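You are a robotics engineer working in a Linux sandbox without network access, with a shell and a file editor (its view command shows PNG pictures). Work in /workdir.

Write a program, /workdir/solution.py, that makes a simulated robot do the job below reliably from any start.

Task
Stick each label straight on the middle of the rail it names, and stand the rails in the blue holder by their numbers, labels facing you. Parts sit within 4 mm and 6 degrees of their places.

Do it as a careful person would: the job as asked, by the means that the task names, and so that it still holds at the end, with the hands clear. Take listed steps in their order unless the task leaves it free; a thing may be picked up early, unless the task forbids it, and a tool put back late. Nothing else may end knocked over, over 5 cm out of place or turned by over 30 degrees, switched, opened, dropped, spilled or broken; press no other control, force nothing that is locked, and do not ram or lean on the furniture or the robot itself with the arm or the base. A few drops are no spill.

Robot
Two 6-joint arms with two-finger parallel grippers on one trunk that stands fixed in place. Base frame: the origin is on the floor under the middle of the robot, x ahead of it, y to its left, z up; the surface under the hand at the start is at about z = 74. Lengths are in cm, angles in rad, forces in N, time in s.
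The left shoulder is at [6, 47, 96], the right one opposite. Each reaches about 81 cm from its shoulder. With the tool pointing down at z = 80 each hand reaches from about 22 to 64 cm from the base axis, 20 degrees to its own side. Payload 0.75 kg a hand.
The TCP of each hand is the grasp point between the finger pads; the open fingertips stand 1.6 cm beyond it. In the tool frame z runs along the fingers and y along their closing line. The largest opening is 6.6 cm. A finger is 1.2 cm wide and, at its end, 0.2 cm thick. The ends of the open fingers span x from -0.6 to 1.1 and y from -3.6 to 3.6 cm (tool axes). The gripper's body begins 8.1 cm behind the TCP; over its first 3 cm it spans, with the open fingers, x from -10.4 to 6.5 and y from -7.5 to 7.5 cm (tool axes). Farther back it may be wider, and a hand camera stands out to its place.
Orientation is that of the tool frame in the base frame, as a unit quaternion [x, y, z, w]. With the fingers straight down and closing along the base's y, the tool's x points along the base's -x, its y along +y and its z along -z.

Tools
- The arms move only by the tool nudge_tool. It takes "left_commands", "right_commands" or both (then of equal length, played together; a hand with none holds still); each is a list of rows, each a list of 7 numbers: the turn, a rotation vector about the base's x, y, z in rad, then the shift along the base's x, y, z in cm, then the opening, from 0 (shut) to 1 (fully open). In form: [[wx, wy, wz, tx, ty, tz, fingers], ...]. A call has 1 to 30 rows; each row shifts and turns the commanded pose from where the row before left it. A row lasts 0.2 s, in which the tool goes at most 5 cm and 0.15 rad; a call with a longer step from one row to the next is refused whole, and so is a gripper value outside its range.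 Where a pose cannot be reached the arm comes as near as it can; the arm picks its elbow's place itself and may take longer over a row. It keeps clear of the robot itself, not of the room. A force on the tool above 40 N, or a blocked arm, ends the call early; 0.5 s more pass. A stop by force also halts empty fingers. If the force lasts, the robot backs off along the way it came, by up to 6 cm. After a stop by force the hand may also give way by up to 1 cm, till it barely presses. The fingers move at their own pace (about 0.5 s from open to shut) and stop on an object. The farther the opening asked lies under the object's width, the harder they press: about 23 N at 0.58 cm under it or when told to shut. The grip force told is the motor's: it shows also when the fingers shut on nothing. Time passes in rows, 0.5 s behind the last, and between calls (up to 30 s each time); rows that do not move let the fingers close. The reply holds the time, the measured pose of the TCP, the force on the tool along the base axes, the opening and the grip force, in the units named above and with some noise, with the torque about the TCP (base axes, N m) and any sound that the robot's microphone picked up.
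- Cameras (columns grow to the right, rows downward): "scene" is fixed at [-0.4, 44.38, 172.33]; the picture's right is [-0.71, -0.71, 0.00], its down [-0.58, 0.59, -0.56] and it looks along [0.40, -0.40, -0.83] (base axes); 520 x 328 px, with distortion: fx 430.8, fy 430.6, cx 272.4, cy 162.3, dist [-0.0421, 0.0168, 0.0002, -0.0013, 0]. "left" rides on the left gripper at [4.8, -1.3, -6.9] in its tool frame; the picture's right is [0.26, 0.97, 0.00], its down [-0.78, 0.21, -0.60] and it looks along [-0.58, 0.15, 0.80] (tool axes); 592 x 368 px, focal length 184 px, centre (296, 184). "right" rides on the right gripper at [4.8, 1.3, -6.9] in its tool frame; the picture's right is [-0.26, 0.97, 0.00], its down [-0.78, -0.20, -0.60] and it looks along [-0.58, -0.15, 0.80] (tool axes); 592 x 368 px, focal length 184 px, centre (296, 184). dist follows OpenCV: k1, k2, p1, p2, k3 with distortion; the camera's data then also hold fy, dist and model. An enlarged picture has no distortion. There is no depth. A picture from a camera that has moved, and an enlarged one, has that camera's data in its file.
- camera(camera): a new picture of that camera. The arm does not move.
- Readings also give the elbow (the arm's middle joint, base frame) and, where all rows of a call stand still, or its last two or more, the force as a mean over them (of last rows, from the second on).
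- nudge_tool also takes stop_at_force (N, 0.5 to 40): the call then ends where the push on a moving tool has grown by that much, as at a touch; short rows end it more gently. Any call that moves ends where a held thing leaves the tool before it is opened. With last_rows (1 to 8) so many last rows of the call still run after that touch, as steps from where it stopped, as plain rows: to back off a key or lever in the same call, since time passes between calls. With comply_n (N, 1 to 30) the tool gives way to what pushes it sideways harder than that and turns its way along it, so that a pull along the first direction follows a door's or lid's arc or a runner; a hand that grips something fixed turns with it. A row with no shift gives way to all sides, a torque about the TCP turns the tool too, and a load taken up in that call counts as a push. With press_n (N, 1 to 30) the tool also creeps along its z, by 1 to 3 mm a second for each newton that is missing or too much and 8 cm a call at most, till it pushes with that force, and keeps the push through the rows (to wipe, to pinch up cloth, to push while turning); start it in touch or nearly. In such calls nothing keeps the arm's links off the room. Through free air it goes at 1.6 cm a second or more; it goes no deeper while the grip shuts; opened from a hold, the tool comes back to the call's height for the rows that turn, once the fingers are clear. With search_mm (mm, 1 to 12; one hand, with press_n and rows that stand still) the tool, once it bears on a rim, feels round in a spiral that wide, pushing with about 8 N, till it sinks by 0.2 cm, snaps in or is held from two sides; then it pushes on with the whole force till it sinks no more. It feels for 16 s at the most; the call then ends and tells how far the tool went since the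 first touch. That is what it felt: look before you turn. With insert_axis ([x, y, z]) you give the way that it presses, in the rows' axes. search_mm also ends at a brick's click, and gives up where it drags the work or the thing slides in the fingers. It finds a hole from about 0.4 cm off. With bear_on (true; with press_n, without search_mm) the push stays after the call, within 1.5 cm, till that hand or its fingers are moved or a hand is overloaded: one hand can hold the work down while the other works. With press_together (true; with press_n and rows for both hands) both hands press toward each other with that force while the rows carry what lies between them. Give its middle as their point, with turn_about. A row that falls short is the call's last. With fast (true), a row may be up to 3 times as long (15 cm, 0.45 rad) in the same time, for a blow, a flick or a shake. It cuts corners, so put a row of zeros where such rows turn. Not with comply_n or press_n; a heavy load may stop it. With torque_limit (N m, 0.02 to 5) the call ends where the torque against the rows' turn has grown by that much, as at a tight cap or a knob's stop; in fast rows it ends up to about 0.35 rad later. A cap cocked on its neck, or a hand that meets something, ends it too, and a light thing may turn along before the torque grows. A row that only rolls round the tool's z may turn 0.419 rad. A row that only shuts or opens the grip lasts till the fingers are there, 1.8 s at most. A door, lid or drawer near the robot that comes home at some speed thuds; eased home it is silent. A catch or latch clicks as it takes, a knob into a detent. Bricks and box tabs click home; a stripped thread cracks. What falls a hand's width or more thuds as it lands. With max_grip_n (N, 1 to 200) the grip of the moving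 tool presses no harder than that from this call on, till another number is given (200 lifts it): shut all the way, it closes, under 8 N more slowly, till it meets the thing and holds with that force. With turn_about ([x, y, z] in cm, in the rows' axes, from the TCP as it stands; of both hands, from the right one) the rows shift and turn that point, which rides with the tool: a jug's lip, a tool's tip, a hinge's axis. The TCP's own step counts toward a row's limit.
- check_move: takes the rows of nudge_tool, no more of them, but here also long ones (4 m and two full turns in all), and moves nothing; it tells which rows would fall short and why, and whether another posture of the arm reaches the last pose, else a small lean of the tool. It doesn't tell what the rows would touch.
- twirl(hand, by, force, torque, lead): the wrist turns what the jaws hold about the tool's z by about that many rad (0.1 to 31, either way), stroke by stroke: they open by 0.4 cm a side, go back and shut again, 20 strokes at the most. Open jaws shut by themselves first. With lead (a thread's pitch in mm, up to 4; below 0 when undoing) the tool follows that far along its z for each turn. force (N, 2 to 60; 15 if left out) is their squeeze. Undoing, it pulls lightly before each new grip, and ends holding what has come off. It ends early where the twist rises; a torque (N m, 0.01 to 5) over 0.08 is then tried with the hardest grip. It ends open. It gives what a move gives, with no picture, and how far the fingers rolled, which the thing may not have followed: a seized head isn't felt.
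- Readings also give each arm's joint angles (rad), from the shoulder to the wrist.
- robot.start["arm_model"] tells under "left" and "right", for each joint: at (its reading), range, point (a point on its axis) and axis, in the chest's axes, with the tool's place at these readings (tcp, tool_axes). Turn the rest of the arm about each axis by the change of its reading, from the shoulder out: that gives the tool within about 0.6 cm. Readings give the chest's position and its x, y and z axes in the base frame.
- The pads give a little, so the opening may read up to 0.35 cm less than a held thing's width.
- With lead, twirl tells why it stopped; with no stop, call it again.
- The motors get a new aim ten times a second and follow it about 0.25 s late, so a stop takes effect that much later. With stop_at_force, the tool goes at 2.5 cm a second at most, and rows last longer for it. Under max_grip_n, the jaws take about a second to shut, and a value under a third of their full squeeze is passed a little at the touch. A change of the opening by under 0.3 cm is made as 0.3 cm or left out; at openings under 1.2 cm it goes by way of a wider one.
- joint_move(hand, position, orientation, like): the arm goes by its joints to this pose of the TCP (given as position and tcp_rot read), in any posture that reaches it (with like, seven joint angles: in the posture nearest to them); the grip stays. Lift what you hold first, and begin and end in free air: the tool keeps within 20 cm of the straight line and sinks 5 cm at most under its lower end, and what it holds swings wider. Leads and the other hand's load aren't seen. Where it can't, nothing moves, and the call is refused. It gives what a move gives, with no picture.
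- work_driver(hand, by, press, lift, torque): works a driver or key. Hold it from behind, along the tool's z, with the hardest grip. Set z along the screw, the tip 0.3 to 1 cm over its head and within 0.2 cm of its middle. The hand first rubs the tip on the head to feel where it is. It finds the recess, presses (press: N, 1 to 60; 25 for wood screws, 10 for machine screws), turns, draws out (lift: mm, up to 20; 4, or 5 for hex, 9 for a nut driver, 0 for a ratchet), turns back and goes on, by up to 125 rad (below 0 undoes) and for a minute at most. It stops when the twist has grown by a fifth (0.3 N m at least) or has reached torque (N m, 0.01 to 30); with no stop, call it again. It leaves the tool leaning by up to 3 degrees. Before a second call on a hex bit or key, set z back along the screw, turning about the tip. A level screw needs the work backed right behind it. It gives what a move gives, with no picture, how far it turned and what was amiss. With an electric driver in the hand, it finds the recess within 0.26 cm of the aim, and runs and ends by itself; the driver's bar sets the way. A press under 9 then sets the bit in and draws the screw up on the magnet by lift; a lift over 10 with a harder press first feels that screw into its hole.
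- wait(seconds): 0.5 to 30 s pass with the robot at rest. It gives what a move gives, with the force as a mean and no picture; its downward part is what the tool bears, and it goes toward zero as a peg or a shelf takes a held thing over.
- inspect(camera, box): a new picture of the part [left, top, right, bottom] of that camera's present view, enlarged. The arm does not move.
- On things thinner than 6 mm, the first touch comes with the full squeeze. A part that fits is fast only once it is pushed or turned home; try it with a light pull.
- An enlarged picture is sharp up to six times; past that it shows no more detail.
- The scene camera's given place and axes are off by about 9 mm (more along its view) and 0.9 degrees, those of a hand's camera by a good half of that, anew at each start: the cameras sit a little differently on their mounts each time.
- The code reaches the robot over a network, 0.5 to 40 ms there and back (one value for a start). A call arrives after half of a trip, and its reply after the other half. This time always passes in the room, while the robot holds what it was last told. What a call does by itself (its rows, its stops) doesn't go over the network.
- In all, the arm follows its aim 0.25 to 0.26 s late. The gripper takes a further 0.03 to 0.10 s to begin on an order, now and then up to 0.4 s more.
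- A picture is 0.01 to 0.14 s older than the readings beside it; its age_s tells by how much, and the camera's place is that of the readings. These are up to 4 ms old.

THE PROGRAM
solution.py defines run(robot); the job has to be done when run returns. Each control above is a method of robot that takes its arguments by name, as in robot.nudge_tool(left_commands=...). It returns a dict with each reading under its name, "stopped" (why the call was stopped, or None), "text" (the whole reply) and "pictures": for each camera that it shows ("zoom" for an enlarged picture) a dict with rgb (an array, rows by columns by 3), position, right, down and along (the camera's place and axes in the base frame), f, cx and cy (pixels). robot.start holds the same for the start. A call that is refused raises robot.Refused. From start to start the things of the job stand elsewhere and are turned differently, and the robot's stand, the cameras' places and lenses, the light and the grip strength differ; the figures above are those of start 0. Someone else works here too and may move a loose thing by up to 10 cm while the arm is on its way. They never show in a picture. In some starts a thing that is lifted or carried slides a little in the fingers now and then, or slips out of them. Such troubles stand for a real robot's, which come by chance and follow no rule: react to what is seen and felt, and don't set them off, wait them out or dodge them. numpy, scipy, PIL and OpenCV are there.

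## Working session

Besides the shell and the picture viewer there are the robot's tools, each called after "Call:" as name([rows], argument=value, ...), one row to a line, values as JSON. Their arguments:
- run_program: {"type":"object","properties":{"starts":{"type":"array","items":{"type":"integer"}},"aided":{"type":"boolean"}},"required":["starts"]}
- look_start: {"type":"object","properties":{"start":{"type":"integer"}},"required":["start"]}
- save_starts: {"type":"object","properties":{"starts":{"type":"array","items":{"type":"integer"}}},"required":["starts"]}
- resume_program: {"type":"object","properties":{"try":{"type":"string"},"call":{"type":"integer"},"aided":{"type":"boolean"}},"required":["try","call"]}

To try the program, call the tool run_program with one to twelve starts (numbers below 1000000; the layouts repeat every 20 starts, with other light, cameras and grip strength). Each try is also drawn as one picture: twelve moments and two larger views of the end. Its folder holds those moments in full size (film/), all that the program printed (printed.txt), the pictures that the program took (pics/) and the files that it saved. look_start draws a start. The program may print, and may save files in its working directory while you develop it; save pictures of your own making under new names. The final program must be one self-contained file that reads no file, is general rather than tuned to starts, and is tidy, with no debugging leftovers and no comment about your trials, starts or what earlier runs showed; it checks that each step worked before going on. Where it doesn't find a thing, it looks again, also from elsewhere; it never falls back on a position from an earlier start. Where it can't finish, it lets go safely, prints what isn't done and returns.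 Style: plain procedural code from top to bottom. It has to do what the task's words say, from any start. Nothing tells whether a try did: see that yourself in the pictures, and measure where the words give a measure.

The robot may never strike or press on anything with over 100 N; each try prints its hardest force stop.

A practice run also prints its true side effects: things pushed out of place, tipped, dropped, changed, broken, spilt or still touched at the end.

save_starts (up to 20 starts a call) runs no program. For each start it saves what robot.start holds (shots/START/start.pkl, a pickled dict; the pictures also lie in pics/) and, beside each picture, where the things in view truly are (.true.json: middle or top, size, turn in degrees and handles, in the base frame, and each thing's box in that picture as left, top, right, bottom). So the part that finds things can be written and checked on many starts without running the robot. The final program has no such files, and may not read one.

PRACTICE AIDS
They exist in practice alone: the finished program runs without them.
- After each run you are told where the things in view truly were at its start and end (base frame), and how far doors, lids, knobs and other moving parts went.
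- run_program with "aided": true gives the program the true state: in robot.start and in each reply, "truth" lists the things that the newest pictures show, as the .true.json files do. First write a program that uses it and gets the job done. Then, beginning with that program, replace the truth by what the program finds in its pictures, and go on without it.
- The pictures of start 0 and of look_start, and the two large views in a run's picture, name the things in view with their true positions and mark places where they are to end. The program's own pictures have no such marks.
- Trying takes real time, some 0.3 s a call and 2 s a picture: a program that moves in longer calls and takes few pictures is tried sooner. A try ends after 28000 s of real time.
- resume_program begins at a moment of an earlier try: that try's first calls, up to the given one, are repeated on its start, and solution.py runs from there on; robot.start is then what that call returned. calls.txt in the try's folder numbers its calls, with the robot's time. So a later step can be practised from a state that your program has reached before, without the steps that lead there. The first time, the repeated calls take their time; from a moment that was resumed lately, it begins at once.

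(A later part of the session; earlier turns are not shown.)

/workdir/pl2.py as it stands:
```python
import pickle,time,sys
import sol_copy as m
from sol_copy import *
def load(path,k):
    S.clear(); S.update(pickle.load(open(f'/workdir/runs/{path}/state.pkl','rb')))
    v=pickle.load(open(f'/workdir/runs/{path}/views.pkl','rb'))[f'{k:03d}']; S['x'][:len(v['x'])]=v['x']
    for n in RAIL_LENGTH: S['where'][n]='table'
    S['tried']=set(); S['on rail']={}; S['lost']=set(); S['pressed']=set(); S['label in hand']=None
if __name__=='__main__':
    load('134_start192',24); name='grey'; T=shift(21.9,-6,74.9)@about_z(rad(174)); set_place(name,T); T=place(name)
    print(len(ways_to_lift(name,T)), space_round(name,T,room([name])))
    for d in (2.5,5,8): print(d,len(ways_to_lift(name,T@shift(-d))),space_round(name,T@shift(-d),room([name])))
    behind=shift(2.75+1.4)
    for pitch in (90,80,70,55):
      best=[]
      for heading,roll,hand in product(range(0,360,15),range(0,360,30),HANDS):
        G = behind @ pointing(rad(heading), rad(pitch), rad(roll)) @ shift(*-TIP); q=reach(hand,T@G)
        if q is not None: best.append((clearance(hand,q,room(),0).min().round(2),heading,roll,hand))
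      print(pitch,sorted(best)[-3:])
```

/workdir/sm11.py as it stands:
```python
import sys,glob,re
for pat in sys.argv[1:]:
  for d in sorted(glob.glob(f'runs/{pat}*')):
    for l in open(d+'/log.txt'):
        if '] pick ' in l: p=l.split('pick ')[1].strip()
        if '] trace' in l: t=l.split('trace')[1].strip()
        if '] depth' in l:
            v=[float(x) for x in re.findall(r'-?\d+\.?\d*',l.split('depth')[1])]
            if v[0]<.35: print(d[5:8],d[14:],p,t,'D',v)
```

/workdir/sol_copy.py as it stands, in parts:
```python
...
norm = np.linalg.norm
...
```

```bash
cd /workdir && cat src/d_room.py; grep -n "def match_print" -A70 src/c_things.py src/b_see.py | cut -d- -f3- | head -110; cat exp_pk.py
```

```text
# ---------------------------------------------------------------- keeping clear

# balls (x, y, z, radius) that fill a shut finger, the hand and a label held by its end
FINGER_BALLS = np.array([(0.05, 0.1, 1.4, 0.2), (0.7, 0.1, 1.4, 0.2), (-0.2, 0.3, 0.5, 0.3), (0.8, 0.35, 0.5, 0.35),
                         (-0.4, 0.5, -0.6, 0.45), (0.8, 0.6, -0.6, 0.55), (-0.7, 0.8, -2, 0.7), (0.9, 1, -2, 0.9),
                         (-1, 1.3, -4, 1.2), (1.5, 1.4, -4, 1.4), (-1.3, 1.6, -6.3, 1.6), (1.3, 1.6, -6.3, 1.6)])
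HAND_BALLS = np.array([(x, y, -9.4, 1.7) for x in (-1, 1.2) for y in (-6.2, -3.7, -1.2, 1.2, 3.7, 6.2)]
                      + [(5.4, -1.3, -7.7, 1.6), (5.4, 1.3, -7.7, 1.6), (-8.6, 0, -11.9, 2.9), (-4.8, 0, -13, 2.4),
                         (0, 0, -12.5, 3.2), (0, 0, -16, 3.6), (0, 0, -20, 3.8)])
LABEL_BALLS = np.array([(x, 0, z, 0.6) for x in (-1.2, 0.4, 2) for z in (2.6, 4.4, 6.2)])
HAND_BOXES = [(shift(z=-2.5), (2, 2, 4)), (shift(-2, 0, -15), (9, 7.5, 8))]
CLUTTER_TOP = 101.0
WRIST_BEND = 0.25       # the wrist is kept this far from straight, where the robot can't steer it
EASY_RANGE = np.array([[-2.97, -1.73, 0.6, -2.97, WRIST_BEND, -2.97], [2.97, 1.15, 2.86, 2.97, 2.14, 2.97]])


def map_table(views):
    """From several pictures: how far each cell is from the table's rim, and from unknown things on it."""
    plans = np.array([from_above(view, 0, ()) for view in views])
    green = cv2.morphologyEx(np.uint8((plans == KINDS.index("table")).any(0)), cv2.MORPH_OPEN, np.ones((5, 5)))
    _, parts, sizes, _ = cv2.connectedComponentsWithStats(green)
    top = np.zeros_like(green)
    cv2.fillConvexPoly(top, cv2.convexHull(cv2.findNonZero(np.uint8(parts == 1 + sizes[1:, 4].argmax()))), 1)
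    clutter = top * (1 - green) * (plans != KINDS.index("unseen")).any(0)
    clutter = cv2.morphologyEx(clutter, cv2.MORPH_OPEN, np.ones((9, 9)))
    S["to rim"], S["to clutter"] = (cv2.distanceTransform(m, cv2.DIST_L2, 5) * CELL for m in (top, 1 - clutter))


def on_map(name, points):
    cells = np.clip(np.rint((points[:, :2] - GRID[0, 0]) / CELL).astype(int), 0, np.array(GRID.shape[1::-1]) - 1)
    return S[name][cells[:, 1], cells[:, 0]]


def rail_balls(name, T):
    end = RAIL_LENGTH[name] / 2 - 0.7
    middles = apply(T, [(x, y, 0) for x in (-2.05, 0, 2.05) for y in np.linspace(-end, end, int(end) + 2)])
    return np.c_[middles, np.full(len(middles), 0.9)]


def room(but=(), hands=()):
    """The boxes to keep clear of, stacked for room_around."""
    frames, halves = zip(*boxes(but), *[(tool_pose(hand) @ B, half) for hand in hands for B, half in HAND_BOXES])
    return inv(np.array(frames)), np.array(halves)


def room_around(balls, obstacles):
    """How near the balls come to each of the boxes, and to the unknown things."""
    frames, halves = obstacles
    points = balls[:, :3]
    out = np.abs(points @ frames[:, :3, :3].transpose(0, 2, 1) + frames[:, None, :3, 3]) - halves[:, None]
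    to_boxes = norm(np.maximum(out, 0), axis=2) + np.minimum(out.max(2), 0)
    to_clutter = np.maximum(on_map("to clutter", points), points[:, 2] - CLUTTER_TOP)
    return (np.vstack([to_boxes, to_clutter]) - balls[:, 3]).min(1)


def clearance(hand, q, obstacles, opening, load=None):
    """How near the arm, and the balls that it carries, come to each obstacle, to the arm itself and to the
    table, which the fingers' ends may touch."""
    q = q + joint_errors(hand, q)
    T, shoulder = forward(hand, q), SHOULDER[hand]
    finger = FINGER_BALLS + (0, opening / 2, 0, 0)
    tool = np.vstack([finger, finger * (1, -1, 1, 1), HAND_BALLS] + ([] if load is None else [load]))
    tool[:, :3] = apply(T, tool[:, :3])
    elbow = apply(shift(*shoulder) @ about_z(q[0]) @ about_y(q[1] + ELBOW_BEND), (0, 0, UPPER_ARM))
    forearm = np.c_[np.linspace(elbow, apply(T, (0, 0, -HAND)), 6), np.full(6, 3.6)]
    trunk = np.vstack([np.c_[np.linspace(shoulder, elbow, 7)[:6], [4.5, 4, 3.5, 3, 3, 3]], (*shoulder[:2], 87, 7)])
    to_self = norm(tool[:, None, :3] - trunk[:, :3], axis=2) - tool[:, 3:] - trunk[:, 3]
    body = tool[2 * len(finger):2 * len(finger) + len(HAND_BALLS)]
    lowest = min((body[:, 2] - body[:, 3]).min(), (tool[:, 2] - tool[:, 3]).min() + 1)
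    return np.r_[room_around(np.vstack([tool, forearm]), obstacles), to_self.min(), lowest - value("table")[0]]


def reach(hand, T):
    """Joint readings for a pose at which the arm works well; None if there are none."""
    q = joints_for(hand, T)
    return q if q is not None and (q > EASY_RANGE[0]).all() and (q < EASY_RANGE[1]).all() else None


def passable(hand, poses, obstacles, opening, least, load=None, step=2.5):
    """Whether the arm can go straight through the poses with more than the least clearance."""
    if any(reach(hand, T) is None for T in poses):
        return False
    path = line(hand, [poses[0], *poses], step)
    return bool(path) and all(q[4] > WRIST_BEND and clearance(hand, q, obstacles, opening, load).min() > least
                              for q in path)


def held_by(hand):
    return [name for name, where in S["where"].items() if where == hand]


def route(hand, goal, margin):
    """A joint path to a pose that keeps clear of everything, rising over things where needed."""
    held = held_by(hand)
    load = rail_balls(held[0], in_hand()) if held else LABEL_BALLS if S["label in hand"] and hand == "right" else None
    obstacles, opening = room(held, set(HANDS) - {hand}), max(gap(hand), S["grip"][hand] * FULL_GAP)
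    start, end = joints(hand), joints_for(hand, goal)
    if end is None:
        return None
    ends = [(forward(hand, q), clearance(hand, q, obstacles, opening, load)) for q in (start, end)]

    low = np.minimum(EASY_RANGE[0], np.minimum(start, end) - 0.05)
    high = np.maximum(EASY_RANGE[1], np.maximum(start, end) + 0.05)

    def clear(path):
        for q in path:
            T = forward(hand, q)
            needed = np.minimum(*[near - 0.3 + 0.1 * norm(T[:3, 3] - E[:3, 3]) for E, near in ends]).clip(max=margin)
            if (q < low).any() or (q > high).any() or (clearance(hand, q, obstacles, opening, load) < needed).any():
                return False
        return True

    def by_joints(*stops):
        return [q for a, b in zip(stops, stops[1:])
                for q in np.linspace(a, b, int(np.abs((b - a) * (50, 50, 40, 20, 25, 12)).max() / 2.5) + 2)[1:]]

    here = tool_pose(hand)
    rises = sorted(((a, b) for a in (0, 4, 8, 14, 20) for b in (0, 4, 8, 14, 20)), key=sum)
    for a, b in rises if held else ():
        path = line(hand, [here, shift(z=a) @ here, shift(z=b) @ goal, goal], 2.5)
        if path and clear(path):
            return path
    for a, b in rises:
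        up, down = line(hand, [here, shift(z=a) @ here]), line(hand, [shift(z=b) @ goal] * 2 + [goal])
        if up and down and clear(path := up + by_joints(up[-1], down[0]) + down):
            return path
    chance = np.random.default_rng(0)
    for _ in range(300):
        stops = [q + chance.normal((0, -0.3, -0.1, 0, 0.2, 0), (0.2, 0.2, 0.2, 0.3, 0.3, 0.3)) for q in (start, end)]
        stops = np.clip(stops, *EASY_RANGE)
        if clear(stops) and clear(path := by_joints(start, *stops, end)):
            return path
    return None


def travel(hand, goal, within=0.4, margin=2.0):
    path = route(hand, goal, margin)
    if path is None:
        raise Trouble(f"the {hand} arm finds no free way")
    if not follow(hand, path, 2.6 if held_by(hand) else 4.5):
        raise Trouble(f"the {hand} arm was stopped on its way")
    settle(hand, path[-1], within)
PK={'157_start242':(29,'grey',65,163,165,[]),'148_start227':(30,'grey',65,165.1,200,[]),'148_start223':(202,'walnut',65,1070,1110,['grey','oak','white']),'148_start225':(65,'oak',65,360,395,['grey'])}
def setup(robot):
    global name,T,pitch,y0
    path=[p for p,c in PK.items() if c[3]<=robot.start['time']<=c[4]][0]; k,name,pitch=PK[path][:3]; done=PK[path][5]
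    restore_at(robot,path.strip(),k,[n for n in RAIL_LENGTH if n not in done],[]); S['on liner']={n:label_slot(k) for n,k in (('white',0),('grey',1),('walnut',2),('oak',3)) if n not in done}; S['label in hand']=None
    T=place('dispenser')@S['on liner'][name]; S['missed']={}
def tr(tag=''):
    t=truth(name+' rail label',S['reading']) or truth(name+' rail label'); tip=apply(inv(T)@tool_pose('right'),TIP-(0,gap('right')/2,0))
    print(tag,f"{100*(tip[1]+3):.0f},{100*tip[2]:.0f} g{gap('right'):.1f}"+(f"|{10*apply(inv(T),t['centre'])[1]:.0f},{10*(t['foot_top_z'][1]-81.6):.0f},{t['tilt']:.0f}" if t else ''),end=';')
    if DEV.get('zoom'):
        k=DEV['z']=DEV.get('z',0)+1; cv2.imwrite(f'z{k}.png',S['robot'].inspect(camera='right',box=[216,85,396,197])['pictures']['zoom']['rgb'][...,::-1])
def st():
    t=truth(name+' rail label',S['reading']) or truth(name+' rail label'); top=t['foot_top_z'][1]-81.6
    th=np.arcsin(np.clip(top/2,0,1)); return top,t['tilt'],apply(inv(T),t['centre'])[1]-(1-np.cos(th))
def ue(p,bend,hold): return 2*(1-np.cos(rad(bend)))-3+hold*np.cos(rad(p)),2*np.sin(rad(bend))-hold*np.sin(rad(p))
def at(n,g,p):
    global name,T
    name=n; set_grip("right",g); T=place('dispenser')@S['on liner'][name]
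    lead_label(T,[(g,p,-3.5,4.5)]); lead_label(T,[(g,p,-3.5,.5)],.15); sight(look('right'),'dispenser'); T=place('dispenser')@S['on liner'][name]
def trial(steps,y0):
    out='.'
    for k,f in enumerate(steps):
        f(); top,t,sh=st()
        if out=='.' and t>4: out=str(k)
        if top<.15 and sh-y0>.4: return 'P'+str(k)
    return out
def reset(g,p,deep):
    set_grip("right",g); lead_label(T,[(g,p,-3.8,-.3)],step=.6); lead_label(T,[(g,p,-3.5,1.2)]); lead_label(T,[(g,p,-3.5,.5-deep)],.15)
def current(p):
    w,_=picking(p); g=w[0][0]
    return g,-w[2][3],[lambda:lead_label(T,in_steps(w[1:3])),lambda:lead_label(T,w[3:4],step=.4),lambda:lead_label(T,w[4:5],step=.4),lambda:set_grip("right",1.6,GENTLE_GRIP)]
def series(variant,p,N,names=('grey','walnut','white','oak')):
    for n in names:
        g,deep,steps=variant(p); at(n,g,p); y0=st()[2]; s=''
        for k in range(N):
            reset(g,p,min(deep,.8)); r=trial(steps,y0); s+=r
            if 'P' in r or len(s.replace('.',''))>2: break
        set_grip("right",g); lead_label(T,[(g,p,-4.3,-.3)],step=.6); s+=f' {st()[2]-y0:.1f}'; lead_label(T,[(g,p,-4.3,4)]); print(variant.__name__,p,n,s)
def show_series(v,n,N,p=65,since=2):
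    g,deep,steps=v(p); at(n,g,p); y0=st()[2]; print(v.__name__,n,round(y0,1))
    for k in range(N):
        reset(g,p,min(deep,.8)); bad=False
        for j,f in enumerate(steps):
            f(); top,t,sh=st(); bad=t>6 or (top<.15 and abs(sh-y0)>.4)
            if j>=since or bad: tr()
            if bad: break
        print()
        if bad: break
        set_grip('right',g); lead_label(T,[(g,p,-2.6,.4)],step=.5)
    set_grip("right",g); lead_label(T,[(g,p,-4.3,.4)],step=.6); lead_label(T,[(g,p,-4.3,4)])
def strokes(w): return [lambda:lead_label(T,in_steps(w[1:3])),lambda:lead_label(T,w[3:4],step=.4),lambda:lead_label(T,w[4:5],step=.4)]
def pd(p,d,r=1.15): c,s=np.cos(rad(p)),np.sin(rad(p)); return -1-d*s-r*c,-d*c+r*s
def under(p,d=.85):
    w,_=picking(p); g=w[0][0]; steps=strokes(w)
    for o in np.arange(g-.8,.7,-.8).round(1):
        steps+=[lambda o=o:set_grip("right",o,GENTLE_GRIP),lambda o=o:lead_label(T,[(o,p,*pd(p,d+(.15 if o>1 else 0)))],step=.4)]
    return g,-w[2][3],steps+[lambda:set_grip("right",.5,GENTLE_GRIP)]
def dh():
    _,p,y,z=present_row(T); tip=apply(inv(T)@tool_pose('right'),TIP-(0,gap('right')/2,0)); c,s=np.cos(rad(p)),np.sin(rad(p)); u=-1-tip[1]
    d=u*s-tip[2]*c; return d,np.sqrt(max(4-d*d,0))-(u*c+tip[2]*s)
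def rub(n,d,p=65,N=3):
    w,_=picking(p); g=w[0][0]; at(n,g,p); y0=st()[2]; print(n,d,end=': '); reset(g,p,.8)
    for f in strokes(w): f()
    lead_label(T,[(g,p,*pd(p,d,1.5))],step=.4); bad=False
    for k in range(N):
        for r in [1.7,*np.arange(1.55,.45,-.15)]:
            lead_label(T,[(g,p,*pd(p,d,r))],step=.4); top,t,sh=st(); bad=t>6 or top<.15
            print('%.0f'%(100*dh()[1]),end=' ')
            if bad: tr('BAD'); break
        print('/',end=' ')
        if bad: break
    print(); lead_label(T,[(g,p,-4.3,.4)],step=.6); lead_label(T,[(g,p,-4.3,4)])
def cyc(n,plan,p=65,N=6):
    w,_=picking(p); g=w[0][0]; at(n,g,p); y0=st()[2]; print(n,round(y0,1),end=': '); reset(g,p,.8)
    for f in strokes(w): f()
    bad=False
    def chk(tag):
        top,t,sh=st()
        if t>6 or top<.15: tr('BAD '+tag); return True
    for g0,g1,d0,F in plan:
        for row in in_steps([present_row(T),(g0,p,*pd(p,d0,1.05))]):
            lead_label(T,[row])
            if bad:=chk('move'): break
        if bad: break
        print(f'[{g0}>{g1} F{F}]',end=' ')
        for k in range(N):
            set_grip('right',g1,F)
            if k==0: print('d%.2f h%.2f'%dh(),end=' ')
            if bad:=chk(f'close{k}'): break
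            set_grip('right',g0,F)
            if bad:=chk(f'open{k}'): break
        if bad: break
    print(); set_grip('right',2.8) if bad else lead_label(T,in_steps([present_row(T),(2.8,p,*pd(p,1,1.05))])); lead_label(T,[(g,p,-4.3,.4)],step=.6); lead_label(T,[(g,p,-4.3,4)])
def cage(p,lag,F,hold=.65):
    w,_=picking(p); g=w[0][0]; steps=strokes(w)+[lambda:set_grip('right',g,F)]
    steps+=[lambda o=o:lead_label(T,[(o,p,*ue(p,p-lag,hold))],step=.4) for o in np.arange(g-.4,.7,-.4).round(1)]
    return g,-w[2][3],steps
def bed(robot,variants,N):
    global name,T
    begin(robot); survey(); study_labels(); take_turn('right'); rng=np.random.default_rng(int(robot.start['right_position'][0]*100))
    for n,v in zip(list(S['on liner']),rng.permutation(4)):
        v=list(variants)[v%len(variants)]
        try: w,_=go_to_label(n)
        except Trouble: continue
        p=w[0][1]; name=n; check_place('right','dispenser',place('dispenser')); g,deep,steps=variants[v](p); at(n,g,p)
        if not truth(name+' rail label'): continue
        y0=st()[2]; bad=False
        for k in range(N):
            reset(g,p,deep); out=[]
            for j,f in enumerate(steps):
                f(); top,t,sh=st(); out.append('%.0f,%.0f'%tuple(100*np.array(dh()))+f'|{10*top:.0f}')
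                bad='L' if t>6 else 'P' if top<.15 and abs(sh-y0)>.4 else 'M' if top<.15 and j>1 else ''
                if bad: break
            say('BED',v,p,n,bad or '.',j,gap('right'),t,round(sh-y0,1),*out)
            if bad in('L','P'): break
        set_grip("right",g); lead_label(T,[(g,p,-4.3,.4)],step=.6); lead_label(T,[(g,p,-4.3,4)])
        if not truth(name+' rail label') or st()[0]>1: break
```

```bash
cd /workdir && cat src/e_survey.py; grep -n "OVERHANG\|DISPENSER\|def label_slot" src/*.py | head -30
```

```text
# ---------------------------------------------------------------- looking round

# TCP (y toward the arm's own side), heading toward the middle, pitch and roll in degrees
LOOKOUTS = [((32, 15, 106), 20, 92, 0), ((36, 10, 104), 0, 92, -90), ((38, 33, 104), 0, 88, -90),
            ((40, 25, 104), 15, 75, 0), ((32, 47, 106), 0, 92, 0)]
MORE_LOOKOUTS = [((40, 55, 104), 0, 80, -90), ((34, 8, 100), 60, 85, 0), ((34, 25, 100), 0, 108, 0),
                 ((42, 40, 105), 10, 68, 0), ((42, 10, 104), 25, 72, 0), ((34, 30, 100), 30, 95, 90)]
FINGER_BOX = (148, 92, 444, 276)
THINGS = ("holder", "dispenser", *RAIL_LENGTH)
PRINT = np.array([(x, y, 0) for y in np.arange(1.0, 2.9, 0.1) for x in np.arange(-1.85, 1.9, 0.1)])
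NUMERALS = {1: [[(0.15, 0.72), (0.52, 0.92), (0.52, 0.08)], [(0.12, 0.08), (0.92, 0.08)]],
            2: [[(0.14, 0.72), (0.27, 0.9), (0.7, 0.9), (0.84, 0.7), (0.66, 0.48), (0.14, 0.08), (0.9, 0.08)]],
            3: [[(0.14, 0.75), (0.3, 0.92), (0.7, 0.92), (0.83, 0.72), (0.6, 0.53), (0.38, 0.53), (0.7, 0.5),
                 (0.86, 0.28), (0.7, 0.08), (0.28, 0.08), (0.1, 0.25)]],
            4: [[(0.7, 0.02), (0.7, 0.93), (0.1, 0.29), (0.98, 0.29)]]}


def lookout(hand, where, heading, pitch, roll):
    side = 1 if hand == "left" else -1
    return shift(where[0], side * where[1], where[2]) @ pointing(-side * rad(heading), rad(pitch), -side * rad(roll))


def park(hand):
    travel(hand, lookout(hand, *LOOKOUTS[-1]), 1.5)


def take_turn(hand):
    """The arms work one at a time: the other one waits over its own side."""
    if S["working"] not in (hand, None):
        park(S["working"])
    S["working"] = hand


def survey():
    """Find everything, and learn on the way how the arms and cameras really sit."""
    for hand in HANDS:
        park(hand)
    views = []
    for hand in ("right", "left"):
        take_turn(hand)
        close_ups = []
        for k, stand in enumerate(LOOKOUTS):
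            travel(hand, lookout(hand, *stand), 1.5)
            set_grip(hand, (FULL_GAP, 3.5)[k % 2])
            close_ups.append(look(hand, FINGER_BOX))
            set_grip(hand, FULL_GAP)
            views.append(look(hand))
        measure_fingers(hand, close_ups)
    for view in views:
        view["hidden"] = finger_mask(view)
        view["shows"] = [name for name in THINGS if discover(view, name)]
    for hand, stand in product(("right", "left"), MORE_LOOKOUTS):
        if len(S["where"]) < len(THINGS):
            take_turn(hand)
            travel(hand, lookout(hand, *stand), 1.5)
            views.append(look(hand))
            views[-1]["shows"] = [name for name in THINGS if discover(views[-1], name)]
    missing = [name for name in THINGS if name not in S["where"]]
    if "holder" in missing or "dispenser" in missing:
        raise Trouble("can't find the " + " or the ".join(missing))
    for view, name in product(views, list(S["where"])):       # by now, parts of things can be told apart too
        if name not in view["shows"]:
            refine(view, name)
    map_table(views)


def viewpoints(hand, point, distance):
    """Free poses from which the camera looks down at a point, the best first."""
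    radial, obstacles = yaw_of(point - SHOULDER[hand]), room()
    load = LABEL_BALLS if S["label in hand"] and hand == "right" else None
    for pitch in (95, 80, 65):
        for heading, roll in ((0, 0), (0, 90), (0, -90), (45, 0), (-45, 0), (45, 90), (-45, -90)):
            T = shift(*point) @ pointing(radial + rad(heading), rad(pitch), rad(roll)) @ shift(z=-distance)
            if passable(hand, [T], obstacles, FULL_GAP, 3, load):
                yield T


def search(name, hands):
    """Look for a thing that isn't where it was: from over its last place, then from all the lookouts."""
    last = place(name)[:3, 3] if name in S["index"] else np.array([35.0, 0, 75])
    stands = [(hand, T) for hand in hands for T in list(viewpoints(hand, last, 24))[:2]]
    stands += [(hand, lookout(hand, *stand)) for hand in hands for stand in LOOKOUTS + MORE_LOOKOUTS]
    for hand, T in stands:
        take_turn(hand)
        travel(hand, T, 1.5)
        view = look(hand)
        if discover(view, name):
            for other in [other for other, where in S["where"].items() if where == "table" and other != name]:
                find(view, other)
            return
        if name in S["on rail"] and is_standing(view, name):
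            S["where"][name] = "holder"
            return
    raise DeadEnd(f"can't find the {name}")


def doubt(name):
    """Allow for a thing having shifted a little, or for the arm erring otherwise in a new posture."""
    i = S["index"][name]
    S["P"][i, i] += np.diag(np.square((0.5, 0.5, 0.04, *np.multiply((0.2, 0.02, 0.02), leans(name)))))


def sight(view, name):
    """Measure a thing afresh; True if the picture fixes its place well."""
    hand = view["hand"]
    doubt(name)
    if not find(view, name):
        return False
    _, H = sensitivity(lambda x: inv(camera_pose(view, x)) @ place(name, x), [hand, hand + " camera", name], S["x"])
    return np.diag(H @ S["P"] @ H.T)[:2].max() < 0.15 ** 2


def best_match(cost):
    """The one-to-one pairing of rows with columns that costs least."""
    return min(permutations(range(len(cost))), key=lambda p: sum(row[k] for row, k in zip(cost, p)))


def label_patch(view, T, area):
    """The tones in a part of the label that lies at T."""
    x, y = np.meshgrid(np.linspace(*area[:2], 24), np.linspace(*area[2:], 32))
    return tones(sample(view["light"], pixels(view, apply(inv(camera_pose(view)) @ T, np.dstack([x, y, 0 * x])))))


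def shades(view, points):
    """The lightness at points given in the camera's axes, and which of them are in sight."""
    uv = pixels(view, points)
    return sample(np.log(view["light"].mean(2)), uv), sample(view["hidden"], uv, 1) == 0


def copy_print(view, T):
    """The print on the upper part of the label that lies at T."""
    spread = np.diag(np.square((0.2, 0.2, 0.02, 0.005, 0.005, 0.01)))
    seen = fit_edges(view, LABEL_MODEL, inv(camera_pose(view)) @ T, spread, (3, 2, 2), view["hidden"])["pose"]
    return shades(view, apply(seen, [PRINT]))[0][0]


def match_print(view, name, T, tilts=(0,)):
    """Find the upper end of a label that lies near T, and may rise behind that end.  Returns its
    x, y, turn and tilt from there, or None if it isn't seen."""
    end, across, back = inv(camera_pose(view)) @ T @ shift(y=3), PRINT[:, 0], PRINT[:, 1] - 3
    guesses = np.array(list(product(np.arange(-1, 1.1, 0.2), np.arange(-1.6, 1.7, 0.2), (-0.08, 0, 0.08), tilts)))
    steps = np.array(list(product((0, -1, 1), repeat=4))) * (0.1, 0.1, 0.04, 0.08 * (len(tilts) > 1))
    for k in range(14):
        x, y, yaw, tilt = guesses.T[..., None]
        c, s, along = np.cos(yaw), np.sin(yaw), back * np.cos(tilt)
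        got, seen = shades(view, apply(end, np.dstack([x + c * across - s * along, y + s * across + c * along,
                                                       -back * np.sin(tilt)])))
        share = seen.mean(1, keepdims=True) + 1e-6
        a, b = ((v - (v * seen).mean(1, keepdims=True) / share) * seen for v in (got, S["print"][name]))
        likeness = (a * b).sum(1) / np.maximum(norm(a, axis=1), 0.25 * norm(b, axis=1) + 1e-6) / (norm(b, axis=1) + 1e-6)
        likeness *= np.minimum(share[:, 0] / 0.35, 1)
        best = guesses[likeness.argmax()]
        guesses = np.maximum(best + steps * 0.8 ** k, (-9, -9, -9, 0))
    say("match", name, best[:2].round(2), np.degrees(best[2:]).round(1), likeness.max().round(2))  # DEV
    return best if likeness.max() > 0.75 else None


def read_labels(views):
    """Which rail each label names, by its swatch, and which number it bears."""
    numerals = []
    for strokes in NUMERALS.values():
        canvas = np.zeros((32, 24), np.uint8)
        cv2.polylines(canvas, [np.int32(np.multiply(s, (24, 32))) for s in strokes], False, 255, 4)
        numerals.append(cv2.GaussianBlur(np.float32(canvas), (0, 0), 1.5).ravel())
    colour_cost, number_cost, prints = np.zeros((4, 4)), np.zeros((4, 4)), []
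    with_margin = PRINT + 0.2 * (PRINT - PRINT.mean(0))
    for k in range(4):
        T = place("dispenser") @ label_slot(k)
        clear = [view for view in views if shades(view, apply(inv(camera_pose(view)) @ T, [with_margin]))[1].all()]
        if not clear:
            return False
        prints.append(np.mean([copy_print(view, T) for view in clear], axis=0))
        for view in clear:
            paper = np.median(label_patch(view, T, (-1.9, -1.7, -2.5, 2.5)), axis=(0, 1))
            swatch = np.median(label_patch(view, T, (0.3, 1.4, 1.4, 2.4)), axis=(0, 1)) - paper
            colour_cost[k] += [norm((swatch + COLOURS["white"][0] - COLOURS[name][0]) * (1, 2, 2))
                               for name in RAIL_LENGTH]
            ink = -label_patch(view, T, (-1.62, -0.3, 1.1, 2.78))[..., 0].ravel()
            number_cost[k] -= np.corrcoef(ink, numerals)[0, 1:]
    names = [list(RAIL_LENGTH)[k] for k in best_match(colour_cost)]
    S["on liner"], S["print"] = {name: label_slot(k) for k, name in enumerate(names)}, dict(zip(names, prints))
    S["number"] = {name: k + 1 for name, k in zip(names, best_match(number_cost))}
    say(colour_cost.round(1).tolist(), number_cost.round(1).tolist(), S["number"])  # DEV
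    return True


def study_labels():
    """Look closely at the labels from several sides, which also trues up the right arm."""
    take_turn("right")
    views = []
    for heading, pitch, roll, distance in ((0, 95, 0, 14), (35, 70, 0, 14), (-35, 75, 90, 14), (10, 75, 90, 9),
                                           (-35, 75, 0, 14), (0, 85, 0, 20), (0, 85, -90, 18), (0, 70, 0, 20)):
        T = place("dispenser") @ pointing(rad(90 + heading), rad(pitch), rad(roll)) @ shift(-2, 0, -distance)
        if passable("right", [T], room(), FULL_GAP, 2):
            travel("right", T, 1.0)
            before, view = place("dispenser"), look("right")
            if not (discover(view, "dispenser") or refine(view, "dispenser")):
                search("dispenser", ["right"])
            views = views + [view] if norm(difference(before, place("dispenser"))[:2]) < 1.5 else []
            if len(views) >= 3 and read_labels(views):
                return
    if not read_labels(views):
        raise Trouble("can't read the labels")
src/c_things.py:7:LABEL_PITCH, OVERHANG, DISPENSER_HEIGHT = 6.0, 2.4, 7.55
src/c_things.py:18:    height = DISPENSER_HEIGHT if name == "dispenser" else 0 if name == "holder" else RAIL_THICKNESS / 2
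src/c_things.py:34:def label_slot(k):
src/c_things.py:181:        height, inner, outer = DISPENSER_HEIGHT, (11.6, 4.2), (12.6, 5.1)
src/h_labels.py:104:    if slot is None or slot[1, 3] > OVERHANG - 0.3:
```

```bash
cd /workdir && python3 sm11.py 177_ 178_ 179_; grep -v "\] tip\|\] at \|\] up \|\] dab" runs/179_start281/log.txt | cut -c1-220 | head -70
```

```text
177 264 oak 70 -4,-86|0,0,0 49,20|1,8,0 72,76|2,13,0 67,68|2,12,0 66,82|2,12,0 60,68|2,11,0 76,80|2,13,0 64,71|2,12,0 109,98|1,16,18 D [0.27, -0.14, 0.66]
177 268 grey 75 5,-74|0,0,0 14,-8|0,2,0 77,77|3,14,0 98,91|3,20,24 88,93|3,19,23 82,84|2,18,22 77,89|5,14,14 63,75|12,2,2 72,74|12,2,2 108,91|12,2,2 D [-5.77, 0.16, -0.15]
177 268 walnut 50 12,-73|0,0,0 42,9|1,5,0 58,35|1,8,0 80,63|2,12,0 59,35|1,9,0 67,35|1,9,2 114,85|4,15,0 D [0.26, 0.12, 0.35]
178 261 walnut 75 -16,-79|0,0,0 16,-42|0,2,0 136,67|16,0,0 150,98|16,0,0 80,66|16,0,0 93,68|16,0,0 83,71|16,0,0 62,56|16,0,0 71,46|16,0,0 109,52|16,0,0 D [-6.24, 0.22, -0.7]
178 271 walnut 55 16,-67|0,0,0 53,-12|0,6,0 59,3|1,8,0 99,27|4,10,10 75,29|2,10,10 66,17|3,6,6 94,46|-4,22,47 D [0.22, -0.6, 0.04]
178 272 grey 60 19,-77|0,0,0 54,-19|0,6,0 71,11|1,10,0 114,46|6,11,11 74,19|11,3,2 80,24|11,3,2 110,40|11,3,2 D [-5.15, 0.22, -3.15]
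178 272 white 65 24,-74|0,0,0 39,-24|0,5,0 62,17|1,10,0 67,33|4,8,8 101,45|8,3,2 76,28|8,3,2 80,33|8,3,2 119,52|8,3,2 D [-5.33, -0.12, -2.43]
179 280 white 55 28,-63|0,0,0 41,0|1,5,0 71,13|4,6,7 96,24|6,8,8 83,17|5,6,6 73,-6|5,4,3 99,23|6,6,0 D [0.18, 0.33, 0.27]
179 281 oak 75 13,-80|0,0,0 21,-33|0,3,0 95,56|4,16,2 104,78|4,21,26 98,64|4,20,24 103,78|8,16,15 52,53|10,2,2 76,56|10,2,2 49,37|10,2,2 80,44|10,2,2 D [-5.75, 0.2, -1.43]
179 281 walnut 75 7,-69|0,0,0 38,-10|1,8,0 85,70|3,15,0 113,81|4,17,0 92,54|3,15,0 83,64|3,15,0 66,30|2,13,0 95,59|26,0,0 86,52|26,0,0 121,65|26,0,0 D [-6.6, 0.35, 0.35]
179 282 grey 55 19,-78|0,0,0 52,-16|0,4,0 95,16|5,8,8 92,18|4,8,8 64,2|3,5,5 66,4|3,6,6 108,59|-4,25,51 D [-0.04, -0.22, 0.72]
179 282 walnut 55 7,-83|0,0,0 58,-22|1,4,0 60,-11|1,6,0 88,25|4,10,10 86,20|4,9,9 59,7|4,3,3 75,21|5,5,1 D [-0.11, -0.21, 0.47]
179 287 white 70 25,-84|0,0,0 42,-28|0,6,0 86,59|2,14,0 110,69|3,16,0 85,53|3,14,0 86,44|2,14,0 85,49|3,14,0 85,56|2,14,0 135,113|0,30,46 D [0.25, 1.73, 0.25]
179 291 walnut 55 20,-64|0,0,0 58,3|1,7,0 67,12|1,9,0 88,19|4,10,10 85,19|4,9,9 63,15|4,6,4 92,41|-6,26,57 D [0.12, -0.01, 0.01]
179 296 white 70 -3,-95|0,0,0 18,-41|0,2,0 89,49|8,0,0 98,51|8,0,0 95,49|8,0,0 81,45|8,0,0 60,29|8,0,0 84,40|8,0,0 125,55|8,0,0 D [-5.94, 0.19, -1.58]
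179 298 grey 70 5,-84|0,0,0 30,-32|0,3,0 71,37|2,13,0 82,48|2,13,0 87,51|2,13,0 60,28|1,10,0 86,63|2,14,0 58,39|1,10,0 93,55|-3,13,26 D [0.3, 0.09, 0.17]
179 299 walnut 55 29,-61|0,0,0 60,-10|0,6,0 77,6|3,7,8 86,13|10,2,1 70,8|10,1,1 68,9|10,1,1 98,24|10,1,1 D [-4.93, 0.42, -4.59]
179 300 white 55 18,-85|0,0,0 52,-33|0,3,0 73,1|0,8,0 86,25|8,0,0 78,9|8,0,0 68,15|8,0,0 102,38|8,0,0 D [-5.24, 0.39, -4.08]
179 300 white 50 34,-56|0,0,0 81,-11|0,0,0 87,12|0,0,0 91,17|0,0,0 77,14|0,0,0 85,25|0,0,0 111,47|0,0,0 D [-4.72, 0.21, -4.95]
179 300 white 50 48,-52|0,0,0 100,2|0,2,2 105,19|0,4,0 101,23|0,4,5 96,10|0,2,0 99,22|0,4,5 139,57|1,9,0 D [0.1, 0.19, 0.18]
[120s #23] [[0.6, 1.2, 0.2, 1.0], [0.1, 2.6, 1.4, 1.4], [1.8, 2.8, 3.3, 0.5], [2.6, 0.3, 2.5, 1.9]] [[-0.3, -0.7, -0.6, -0.0], [0.1, 0.2, -0.3, -1.7], [-2.6, -1.3, -0.6, -0.1], [-0.8, -0.9, -1.3, -0.4]] {'white': 2, 'gre
[120s #23] carry grey right [ 28. -21.]
[132s #24] check grey [ 0.03 -0.04 -0.  ] True
[134s #25] check grey [-0.01 -0.04 -0.  ] True
[141s #25] shut [ 26.3  -27.25  75.97] [-0.7, -1.7, 1.4] gap 5.45 21.8  
[142s #26] slip [-0.01  0.08  0.12  0.01 -0.    0.  ]
[144s #27] slip [-0.01  0.09  0.14  0.01 -0.    0.  ]
[148s #28] check grey [-0.11  0.07  0.  ] True
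[148s #28] short {75: 0}
[157s #28] short {75: 0.8, 80: 0}
[159s #28] pick grey 80
[159s #29] check dispenser [ 0.07  0.01 -0.  ] True
[161s #30] check dispenser [-0.01  0.04 -0.  ] True
[173s #30] pinch 0.03 21.2 [1.1, 0.3, 1.7]
[173s #30] trace -18,-52|0,0,0 7,-15|1,2,0 90,81|4,16,0 125,83|6,18,0 92,79|4,16,0 76,66|4,15,0 84,81|4,16,0 92,72|4,16,0 86,77|4,16,0 75,58|4,15,0 128,70|3,20,1
[175s #31] depth 1.16 [ 0.28 -0.05]
[175s #31] match grey [ 1.27 -0.71] [0.3 0. ] 0.21
[175s #31] match grey [-0.93 -1.64] [-15.4   0. ] 0.01
[175s #31] match grey [-0.45  2.07] [9.3 0. ] 0.42
[183s #32] check grey [ 0.06 -0.15 -0.  ] True
[186s #33] check grey [ 0.09 -0.    0.  ] True
[190s #34] match grey [-0.11 -0.31] [ 0.2 42.3] 0.87
[193s #35] match grey [0.22 0.11] [-0.1 31.1] 0.93
[196s #36] match grey [-0.21  0.16] [-0.2 19.8] 0.96
[199s #37] match grey [0.04 0.11] [ 0.  11.6] 0.97
[202s #38] match grey [0.18 0.23] [0.  4.6] 0.97
[202s #38] aim [ 0.11  0.69 -0.01]
[202s #39] match grey [0.18 0.24] [0.  4.4] 0.96
[206s #40] match grey [0.19 0.25] [-0.   4.6] 0.96
[223s #40] pin [0.13 0.59 0.  ]
[228s #40] rt -14,7|r0 5,h17,t3; -15,10|r-2 7,h18,t0; -19,7|r-2 4,h13,t0; -32,6|r-2 2,h1,t0; -52,16|r-2 2,h1,t0;
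[241s #42] match grey [0.23 0.19] [-1.3  0. ] 0.91
[241s #42] RELEASE grey [-0.2 -0.2] [ 0.19  0.25 -0.  ] [ 0.16  0.19 -0.02] 0.1
[268s #43] match grey [0.23 0.19] [-1.2  0. ] 0.89
[268s #43] LABEL grey [ 0.17  0.19 -0.02]
[268s #43]    TRUE label on rail [0.1 0.2 0.9] -1.0 0 [75.8, 75.9] rail [28.0, -20.9, 74.9] 0.0
[268s #43] carry grey right [ 28. -24.]
[277s #44] check grey [0.04 0.01 0.  ] True
[279s #45] check grey [ 0.01 -0.01  0.  ] True
[286s #45] shut [ 28.09 -21.52  75.96] [-2.9, -3.0, 5.2] gap 5.45 21.9  
[287s #46] slip [-0.02  0.1   0.14  0.01 -0.   -0.  ]
[298s #47] slip [ 0.01  0.14  0.19  0.01 -0.   -0.  ]
[302s #48] check grey [0.06 0.01 0.  ] True
[302s #48] raise grey right [0.8 0.5]
[306s #49] check grey [-0.12  0.1  -0.  ] True
[307s #50] check grey [-0.05 -0.04 -0.  ] True
[314s #50] shut [ 27.98 -29.48  76.29] [-3.4, 0.1, 3.8] gap 5.45 22.2  
[318s #51] slip [ 0.   -0.19  0.06 -0.04  0.01 -0.01]
[323s #52] slip [-0.   -0.21  0.06 -0.04  0.01 -0.01]
[323s #52] end [-0.06  1.78  0.33] [-5.1, -2.6, 1.2]
[325s #53] slip [-0.   -0.22  0.06 -0.04  0.01 -0.01]
[325s #53] end [-0.04  1.16 -0.13] [4.1, 3.5, -5.5]
[326s #54] slip [-0.   -0.22  0.06 -0.04  0.01 -0.01]
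[326s #54] end [-0.    0.7  -0.08] [1.4, 0.6, 3.2]
[329s #55] slip [-0.   -0.22  0.06 -0.04  0.01 -0.01]
[329s #55] end [ 0.03 -0.89 -0.01] [1.0, 1.0, 2.5]
[330s #56] slip [-0.   -0.21  0.07 -0.04  0.01 -0.01]
[330s #56] end [-0.16 -2.25 -0.14] [0.8, 1.5, 2.7]
[331s #57] slip [-0.02 -0.27  0.04 -0.05  0.   -0.  ]
[331s #57] end [-0.13 -4.   -0.04] [1.0, 1.1, 2.5]
[333s #58] standing [-0.06 -0.1  -0.12 -0.    0.02 -0.  ] 102 1.0
[333s #58] carry oak right [ 28. -18.]
[347s #59] check oak [-0.04  0.06 -0.  ] True
[356s #61] check oak [ 0.03 -0.04  0.  ] False
[371s #61] shut [29.93  8.94 76.15] [-2.4, -11.6, 2.2] gap 5.45 21.9  
[372s #62] slip [ 0.    0.06  0.05  0.   -0.   -0.01]
[381s #63] slip [-0.01  0.08  0.07  0.01  0.   -0.  ]
[391s #65] check oak [-0.14  0.18 -0.  ] False
[398s #65] short {75: 2.8, 80: 2.2}
[414s #65] short {75: 3.2, 80: 1.7}
```

```bash
cd /workdir && grep -n "alone" -B6 runs/179_start281/log.txt runs/179_start280/log.txt runs/179_start300/log.txt | cut -c1-200; grep -n "" runs/179_start281/calls.txt | awk -F: 'NR<3' | cut -c1-300
```

```text
runs/179_start281/log.txt-159-[605s #94] tip [ 0.08 -1.63  1.19] ('rail true-est', [-0.15, 0.24], [28.0, -17.7], 'label', [0.06, 0.31, 2.0])
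runs/179_start281/log.txt-160-[605s #94] aim [ 0.04  0.6  -0.02]
runs/179_start281/log.txt-161-[605s #95] match oak [0.21 0.  ] [-1.2  4.1] 0.59
runs/179_start281/log.txt-162-[605s #95] tip [ 0.07 -1.63  1.19] ('rail true-est', [-0.15, 0.24], [28.0, -17.7], 'label', [0.06, 0.31, 2.0])
runs/179_start281/log.txt-163-[610s #96] match oak [0.26 0.15] [-1.1  0. ] 0.9
runs/179_start281/log.txt-164-[610s #96] tip [ 0.11 -1.69  0.82] ('rail true-est', [-0.16, 0.33], [27.9, -17.6], 'label', [0.1, 0.17, 1.9])
runs/179_start281/log.txt:165:[633s #96] SETBACK alone
--
runs/179_start280/log.txt-60-[222s #49] tip [-0.21 -1.58  1.7 ] ('rail true-est', [0.1, 0.19], [33.9, -10.7], 'label', [0.07, 0.41, 2.1])
runs/179_start280/log.txt-61-[222s #49] aim [-0.24  0.5   0.01]
runs/179_start280/log.txt-62-[222s #50] match grey [-0.02  0.11] [0.1 3.8] 0.96
runs/179_start280/log.txt-63-[222s #50] tip [-0.21 -1.56  1.69] ('rail true-est', [0.1, 0.22], [33.9, -10.7], 'label', [0.07, 0.41, 2.1])
runs/179_start280/log.txt-64-[227s #51] match grey [-0.01  0.16] [0.4 0. ] 0.95
runs/179_start280/log.txt-65-[227s #51] tip [-0.28 -1.67  0.89] ('rail true-est', [0.1, 0.13], [33.9, -10.7], 'label', [0.07, 0.41, 1.7])
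runs/179_start280/log.txt:66:[227s #51] SETBACK alone
--
runs/179_start300/log.txt-24-[174s #33] tip [-0.05 -1.4   1.79] ('rail true-est', [0.31, 0.25], [33.8, -11.0], 'label', [-0.04, 0.5, 2.1])
runs/179_start300/log.txt-25-[174s #33] aim [-0.05  0.48 -0.  ]
runs/179_start300/log.txt-26-[174s #34] match grey [0.02 0.21] [0.1 5.1] 0.96
runs/179_start300/log.txt-27-[174s #34] tip [-0.05 -1.4   1.78] ('rail true-est', [0.31, 0.26], [33.8, -11.0], 'label', [-0.04, 0.5, 2.1])
runs/179_start300/log.txt-28-[179s #35] match grey [0.03 0.19] [-0.5  5.3] 0.96
runs/179_start300/log.txt-29-[179s #35] tip [ 0.02 -1.57  0.97] ('rail true-est', [0.3, 0.27], [33.8, -11.0], 'label', [-0.03, 0.4, 1.8])
runs/179_start300/log.txt:30:[179s #35] SETBACK alone
1:1 5.0 s nudge_tool
2:2 9.1 s nudge_tool
```

```bash
cd /workdir && awk '$2>608 && $2<640' runs/179_start281/calls.txt; ls runs/179_start281/film; sed -n 140,158p runs/179_start281/log.txt | cut -c1-160; cat pl5.py | head -40
```

```text
547 608.1 s wait
548 608.8 s nudge_tool
549 609.5 s nudge_tool
550 609.6 s camera
551 610.8 s wait
552 611.5 s nudge_tool
553 617.3 s nudge_tool
554 618.1 s nudge_tool
555 619.2 s nudge_tool
556 620.0 s nudge_tool
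557 620.7 s nudge_tool
558 621.4 s nudge_tool
559 622.1 s nudge_tool
560 622.9 s nudge_tool
561 623.6 s nudge_tool
562 624.3 s nudge_tool
563 625.3 s nudge_tool
564 626.4 s nudge_tool
565 632.3 s nudge_tool
566 633.1 s nudge_tool
567 633.8 s nudge_tool
568 634.5 s nudge_tool
569 635.3 s nudge_tool
570 636.0 s nudge_tool
571 637.2 s nudge_tool
572 638.1 s nudge_tool
573 639.1 s nudge_tool
00_0s.png
01_36s.png
02_71s.png
03_141s.png
04_197s.png
05_277s.png
06_382s.png
07_531s.png
08_732s.png
09_863s.png
10_1010s.png
11_1161s.png
[577s #85] aim [ 0.06  0.73 -0.  ]
[577s #86] match oak [0.04 0.3 ] [-0.2  2.2] 0.54
[577s #86] tip [-0.06 -1.38  1.06] ('rail true-est', [-0.19, 0.33], [27.8, -17.9], 'label', [-0.11, 0.41, 1.9])
[581s #87] match oak [0.08 0.43] [-1.  0.] 0.91
[581s #87] tip [-0.06 -1.41  0.66] ('rail true-est', [-0.14, 0.34], [28.0, -17.9], 'label', [-0.11, 0.41, 1.8])
[581s #87] peel
[591s #88] match oak [-0.26 -0.6 ] [ 0.  45.1] 0.72
[591s #88] tip [-0.19 -1.    3.43] ('rail true-est', [-0.18, 0.27], [28.0, -17.7], 'label', [-0.16, 0.32, 3.1])
[593s #89] match oak [ 0.07 -0.36] [ 0.7 41.5] 0.78
[593s #89] tip [ 0.11 -0.89  3.32] ('rail true-est', [-0.16, 0.28], [28.0, -17.7], 'label', [0.11, 0.4, 3.0])
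[596s #90] match oak [-0.05  0.26] [-0.2 28.5] 0.91
[596s #90] tip [-0.05 -0.76  2.69] ('rail true-est', [-0.17, 0.27], [28.0, -17.7], 'label', [-0.09, 0.86, 2.8])
[599s #91] match oak [-0.05  0.33] [-0.8 13.9] 0.95
[599s #91] tip [-0.05 -1.04  1.99] ('rail true-est', [-0.19, 0.27], [28.0, -17.7], 'label', [-0.05, 0.72, 2.4])
[601s #92] match oak [-0.05  0.11] [0.6 7.1] 0.79
[601s #92] tip [ 0.   -1.39  1.79] ('rail true-est', [-0.19, 0.3], [28.0, -17.7], 'label', [-0.03, 0.36, 2.3])
[603s #93] match oak [ 0.22 -0.02] [-1.8  3.1] 0.58
[603s #93] tip [ 0.1  -1.52  1.56] ('rail true-est', [-0.16, 0.28], [28.0, -17.7], 'label', [0.15, 0.26, 2.1])
[605s #94] match oak [0.22 0.01] [-1.5  4.2] 0.6
from pl2 import *
import glob,re
m.say=lambda *a:None
class Did(Exception): pass
def stub(n):
    def f(*a): raise Did(n,a)
    return f
for n in ('carry','stand','shove','pick_label','stick_label','press_label'): setattr(m,n,stub(n))
def solve(name):
    out=[]
    for _ in range(5):
        try: m.advance(name)
        except Did as d:
            n,a=d.args
            if n=='carry': set_place(a[0],a[4]); out.append(('c' if a[0]==name else 'ASIDE')+a[1][0].upper()+'%.0f,%.0f,%.0f'%(*a[4][:2,3],np.degrees(yaw_of(a[4][:2,0]))))
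            elif n=='shove': set_place(name,place(name)@a[3]); out.append(n)
            else: return out+['*'+a[1][0] if n=='stand' else 'pin' if plan_pin(name,place(name)) else 'ALONE']
        except Trouble: return out+['DEAD']
    return out+['LOOP']
runs={}
for d in sorted(glob.glob('runs/1[0-7]*/state.pkl')):
    d=d.split('/')[1]
    try: L=open(f'runs/{d}/log.txt').readline()
    except: continue
    if "'grey': 4" in L: runs[int(d.split('start')[1])%20]=(d,int(re.search(r'#(\d+)',L)[1]))
if __name__=='__main__':
  for lay,(d,k) in [(int(a),runs[int(a)]) for a in sys.argv[1:]]:
    load(d,k); o=[lay]
    for name in RAIL_LENGTH:
        t=time.time(); o+=['|']+solve(name); S['on rail'][name]=ON_FACE; S['pressed'].add(name); o+=solve(name)+['%.0fs'%(time.time()-t)]; S['where'][name]='holder'
    print(*o,flush=True)
```

```bash
cd /workdir && cat > an60.py <<'E'
import glob,re,numpy as np,sys
np.set_printoptions(precision=2,suppress=True,linewidth=170)
R=[]
for d in sorted(glob.glob('runs/1[67]*')):
    try: L=open(d+'/log.txt').read().split('\n')
    except: continue
    for l in L:
        if '] pick ' in l: p=float(l.split()[-1])
        if '] trace' in l and '|' in l:
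            try: a=np.array([[float(x) for x in re.split('[,|]',e)] for e in l.split('trace')[1].split()])
            except: continue
            if len(a)>=6: R.append((d[5:8],d[14:],p,a))
print(len(R),sorted(set(r[0] for r in R)))
rows=[]
for run,st,p,a in R:
    c,s=np.cos(np.radians(p)),np.sin(np.radians(p))
    for j in range(len(a)-2):
        y,z,sh,top,t=a[j]; y/=100; z/=100
        th=np.arcsin(np.clip((top/10)/2,0,1))
        if t>3 or sh/10-(1-np.cos(th))>.2: break
        edge=np.array([2-2*np.cos(th),2*np.sin(th)])
        off=(edge-[y,z])@[s,c]; depth=(edge-[y,z])@[-c,s]
        mv=(a[j+1,:2]-a[j,:2])/100
        if top<1:
            f=np.clip(off/max(mv@[s,c],1e-3),0,1); mv=mv*(1-f)
        push=2-np.linalg.norm(edge+mv-[2,0])
        y2,z2,sh2,top2,t2=a[j+1]; th2=np.arcsin(np.clip(top2/20,0,1))
        bad=t2>3 or sh2/10-(1-np.cos(th2))>.2
        rows.append((int(run),p,j,np.degrees(th),off,depth,push,bad,mv@[s,c]))
r=np.array(rows)
for lo,hi in ((45,60),(65,80)):
  print('pitch',lo,hi)
  for j in (0,1,2,3):
    m=(r[:,1]>=lo)&(r[:,1]<=hi)&((r[:,2]==j) if j<3 else r[:,2]>=3)
    print(' step',j,'theta %.0f+-%.0f off %.2f+-%.2f depth %.2f+-%.2f'%tuple(v for k in(3,4,5) for v in (r[m,k].mean(),r[m,k].std())),[f"{a}:{int(r[m&(r[:,6]>=a)&(r[:,6]<b),7].sum())}/{(m&(r[:,6]>=a)&(r[:,6]<b)).sum()}" for a,b in zip((-9,-.1,0,.1,.2,.3,.4),(-.1,0,.1,.2,.3,.4,9))])
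E
python3 an60.py
```

```text
166 ['173', '177', '178', '179']
pitch 45 60
 step 0 theta 0+-1 off 0.18+-0.10 depth 0.68+-0.09 ['-9:0/0', '-0.1:0/2', '0:1/15', '0.1:2/32', '0.2:1/12', '0.3:1/4', '0.4:0/1']
 step 1 theta 18+-5 off -0.00+-0.12 depth 0.77+-0.15 ['-9:0/4', '-0.1:3/17', '0:0/32', '0.1:2/5', '0.2:1/1', '0.3:1/2', '0.4:0/0']
 step 2 theta 24+-5 off -0.01+-0.15 depth 0.79+-0.16 ['-9:1/1', '-0.1:3/10', '0:6/18', '0.1:7/11', '0.2:9/12', '0.3:2/2', '0.4:0/0']
 step 3 theta 28+-7 off -0.01+-0.16 depth 0.86+-0.19 ['-9:0/6', '-0.1:2/29', '0:1/14', '0.1:0/2', '0.2:0/0', '0.3:0/0', '0.4:0/0']
pitch 65 80
 step 0 theta 0+-0 off 0.20+-0.10 depth 0.82+-0.08 ['-9:0/1', '-0.1:0/5', '0:2/46', '0.1:2/36', '0.2:2/9', '0.3:0/1', '0.4:0/0']
 step 1 theta 18+-8 off -0.01+-0.06 depth 0.74+-0.18 ['-9:1/22', '-0.1:0/27', '0:0/16', '0.1:0/8', '0.2:0/9', '0.3:1/9', '0.4:1/1']
 step 2 theta 44+-6 off 0.01+-0.07 depth 0.77+-0.18 ['-9:1/4', '-0.1:3/23', '0:7/48', '0.1:1/14', '0.2:0/0', '0.3:0/0', '0.4:0/0']
 step 3 theta 44+-6 off 0.01+-0.07 depth 0.77+-0.17 ['-9:0/30', '-0.1:7/149', '0:1/121', '0.1:0/12', '0.2:0/0', '0.3:0/0', '0.4:0/0']
```

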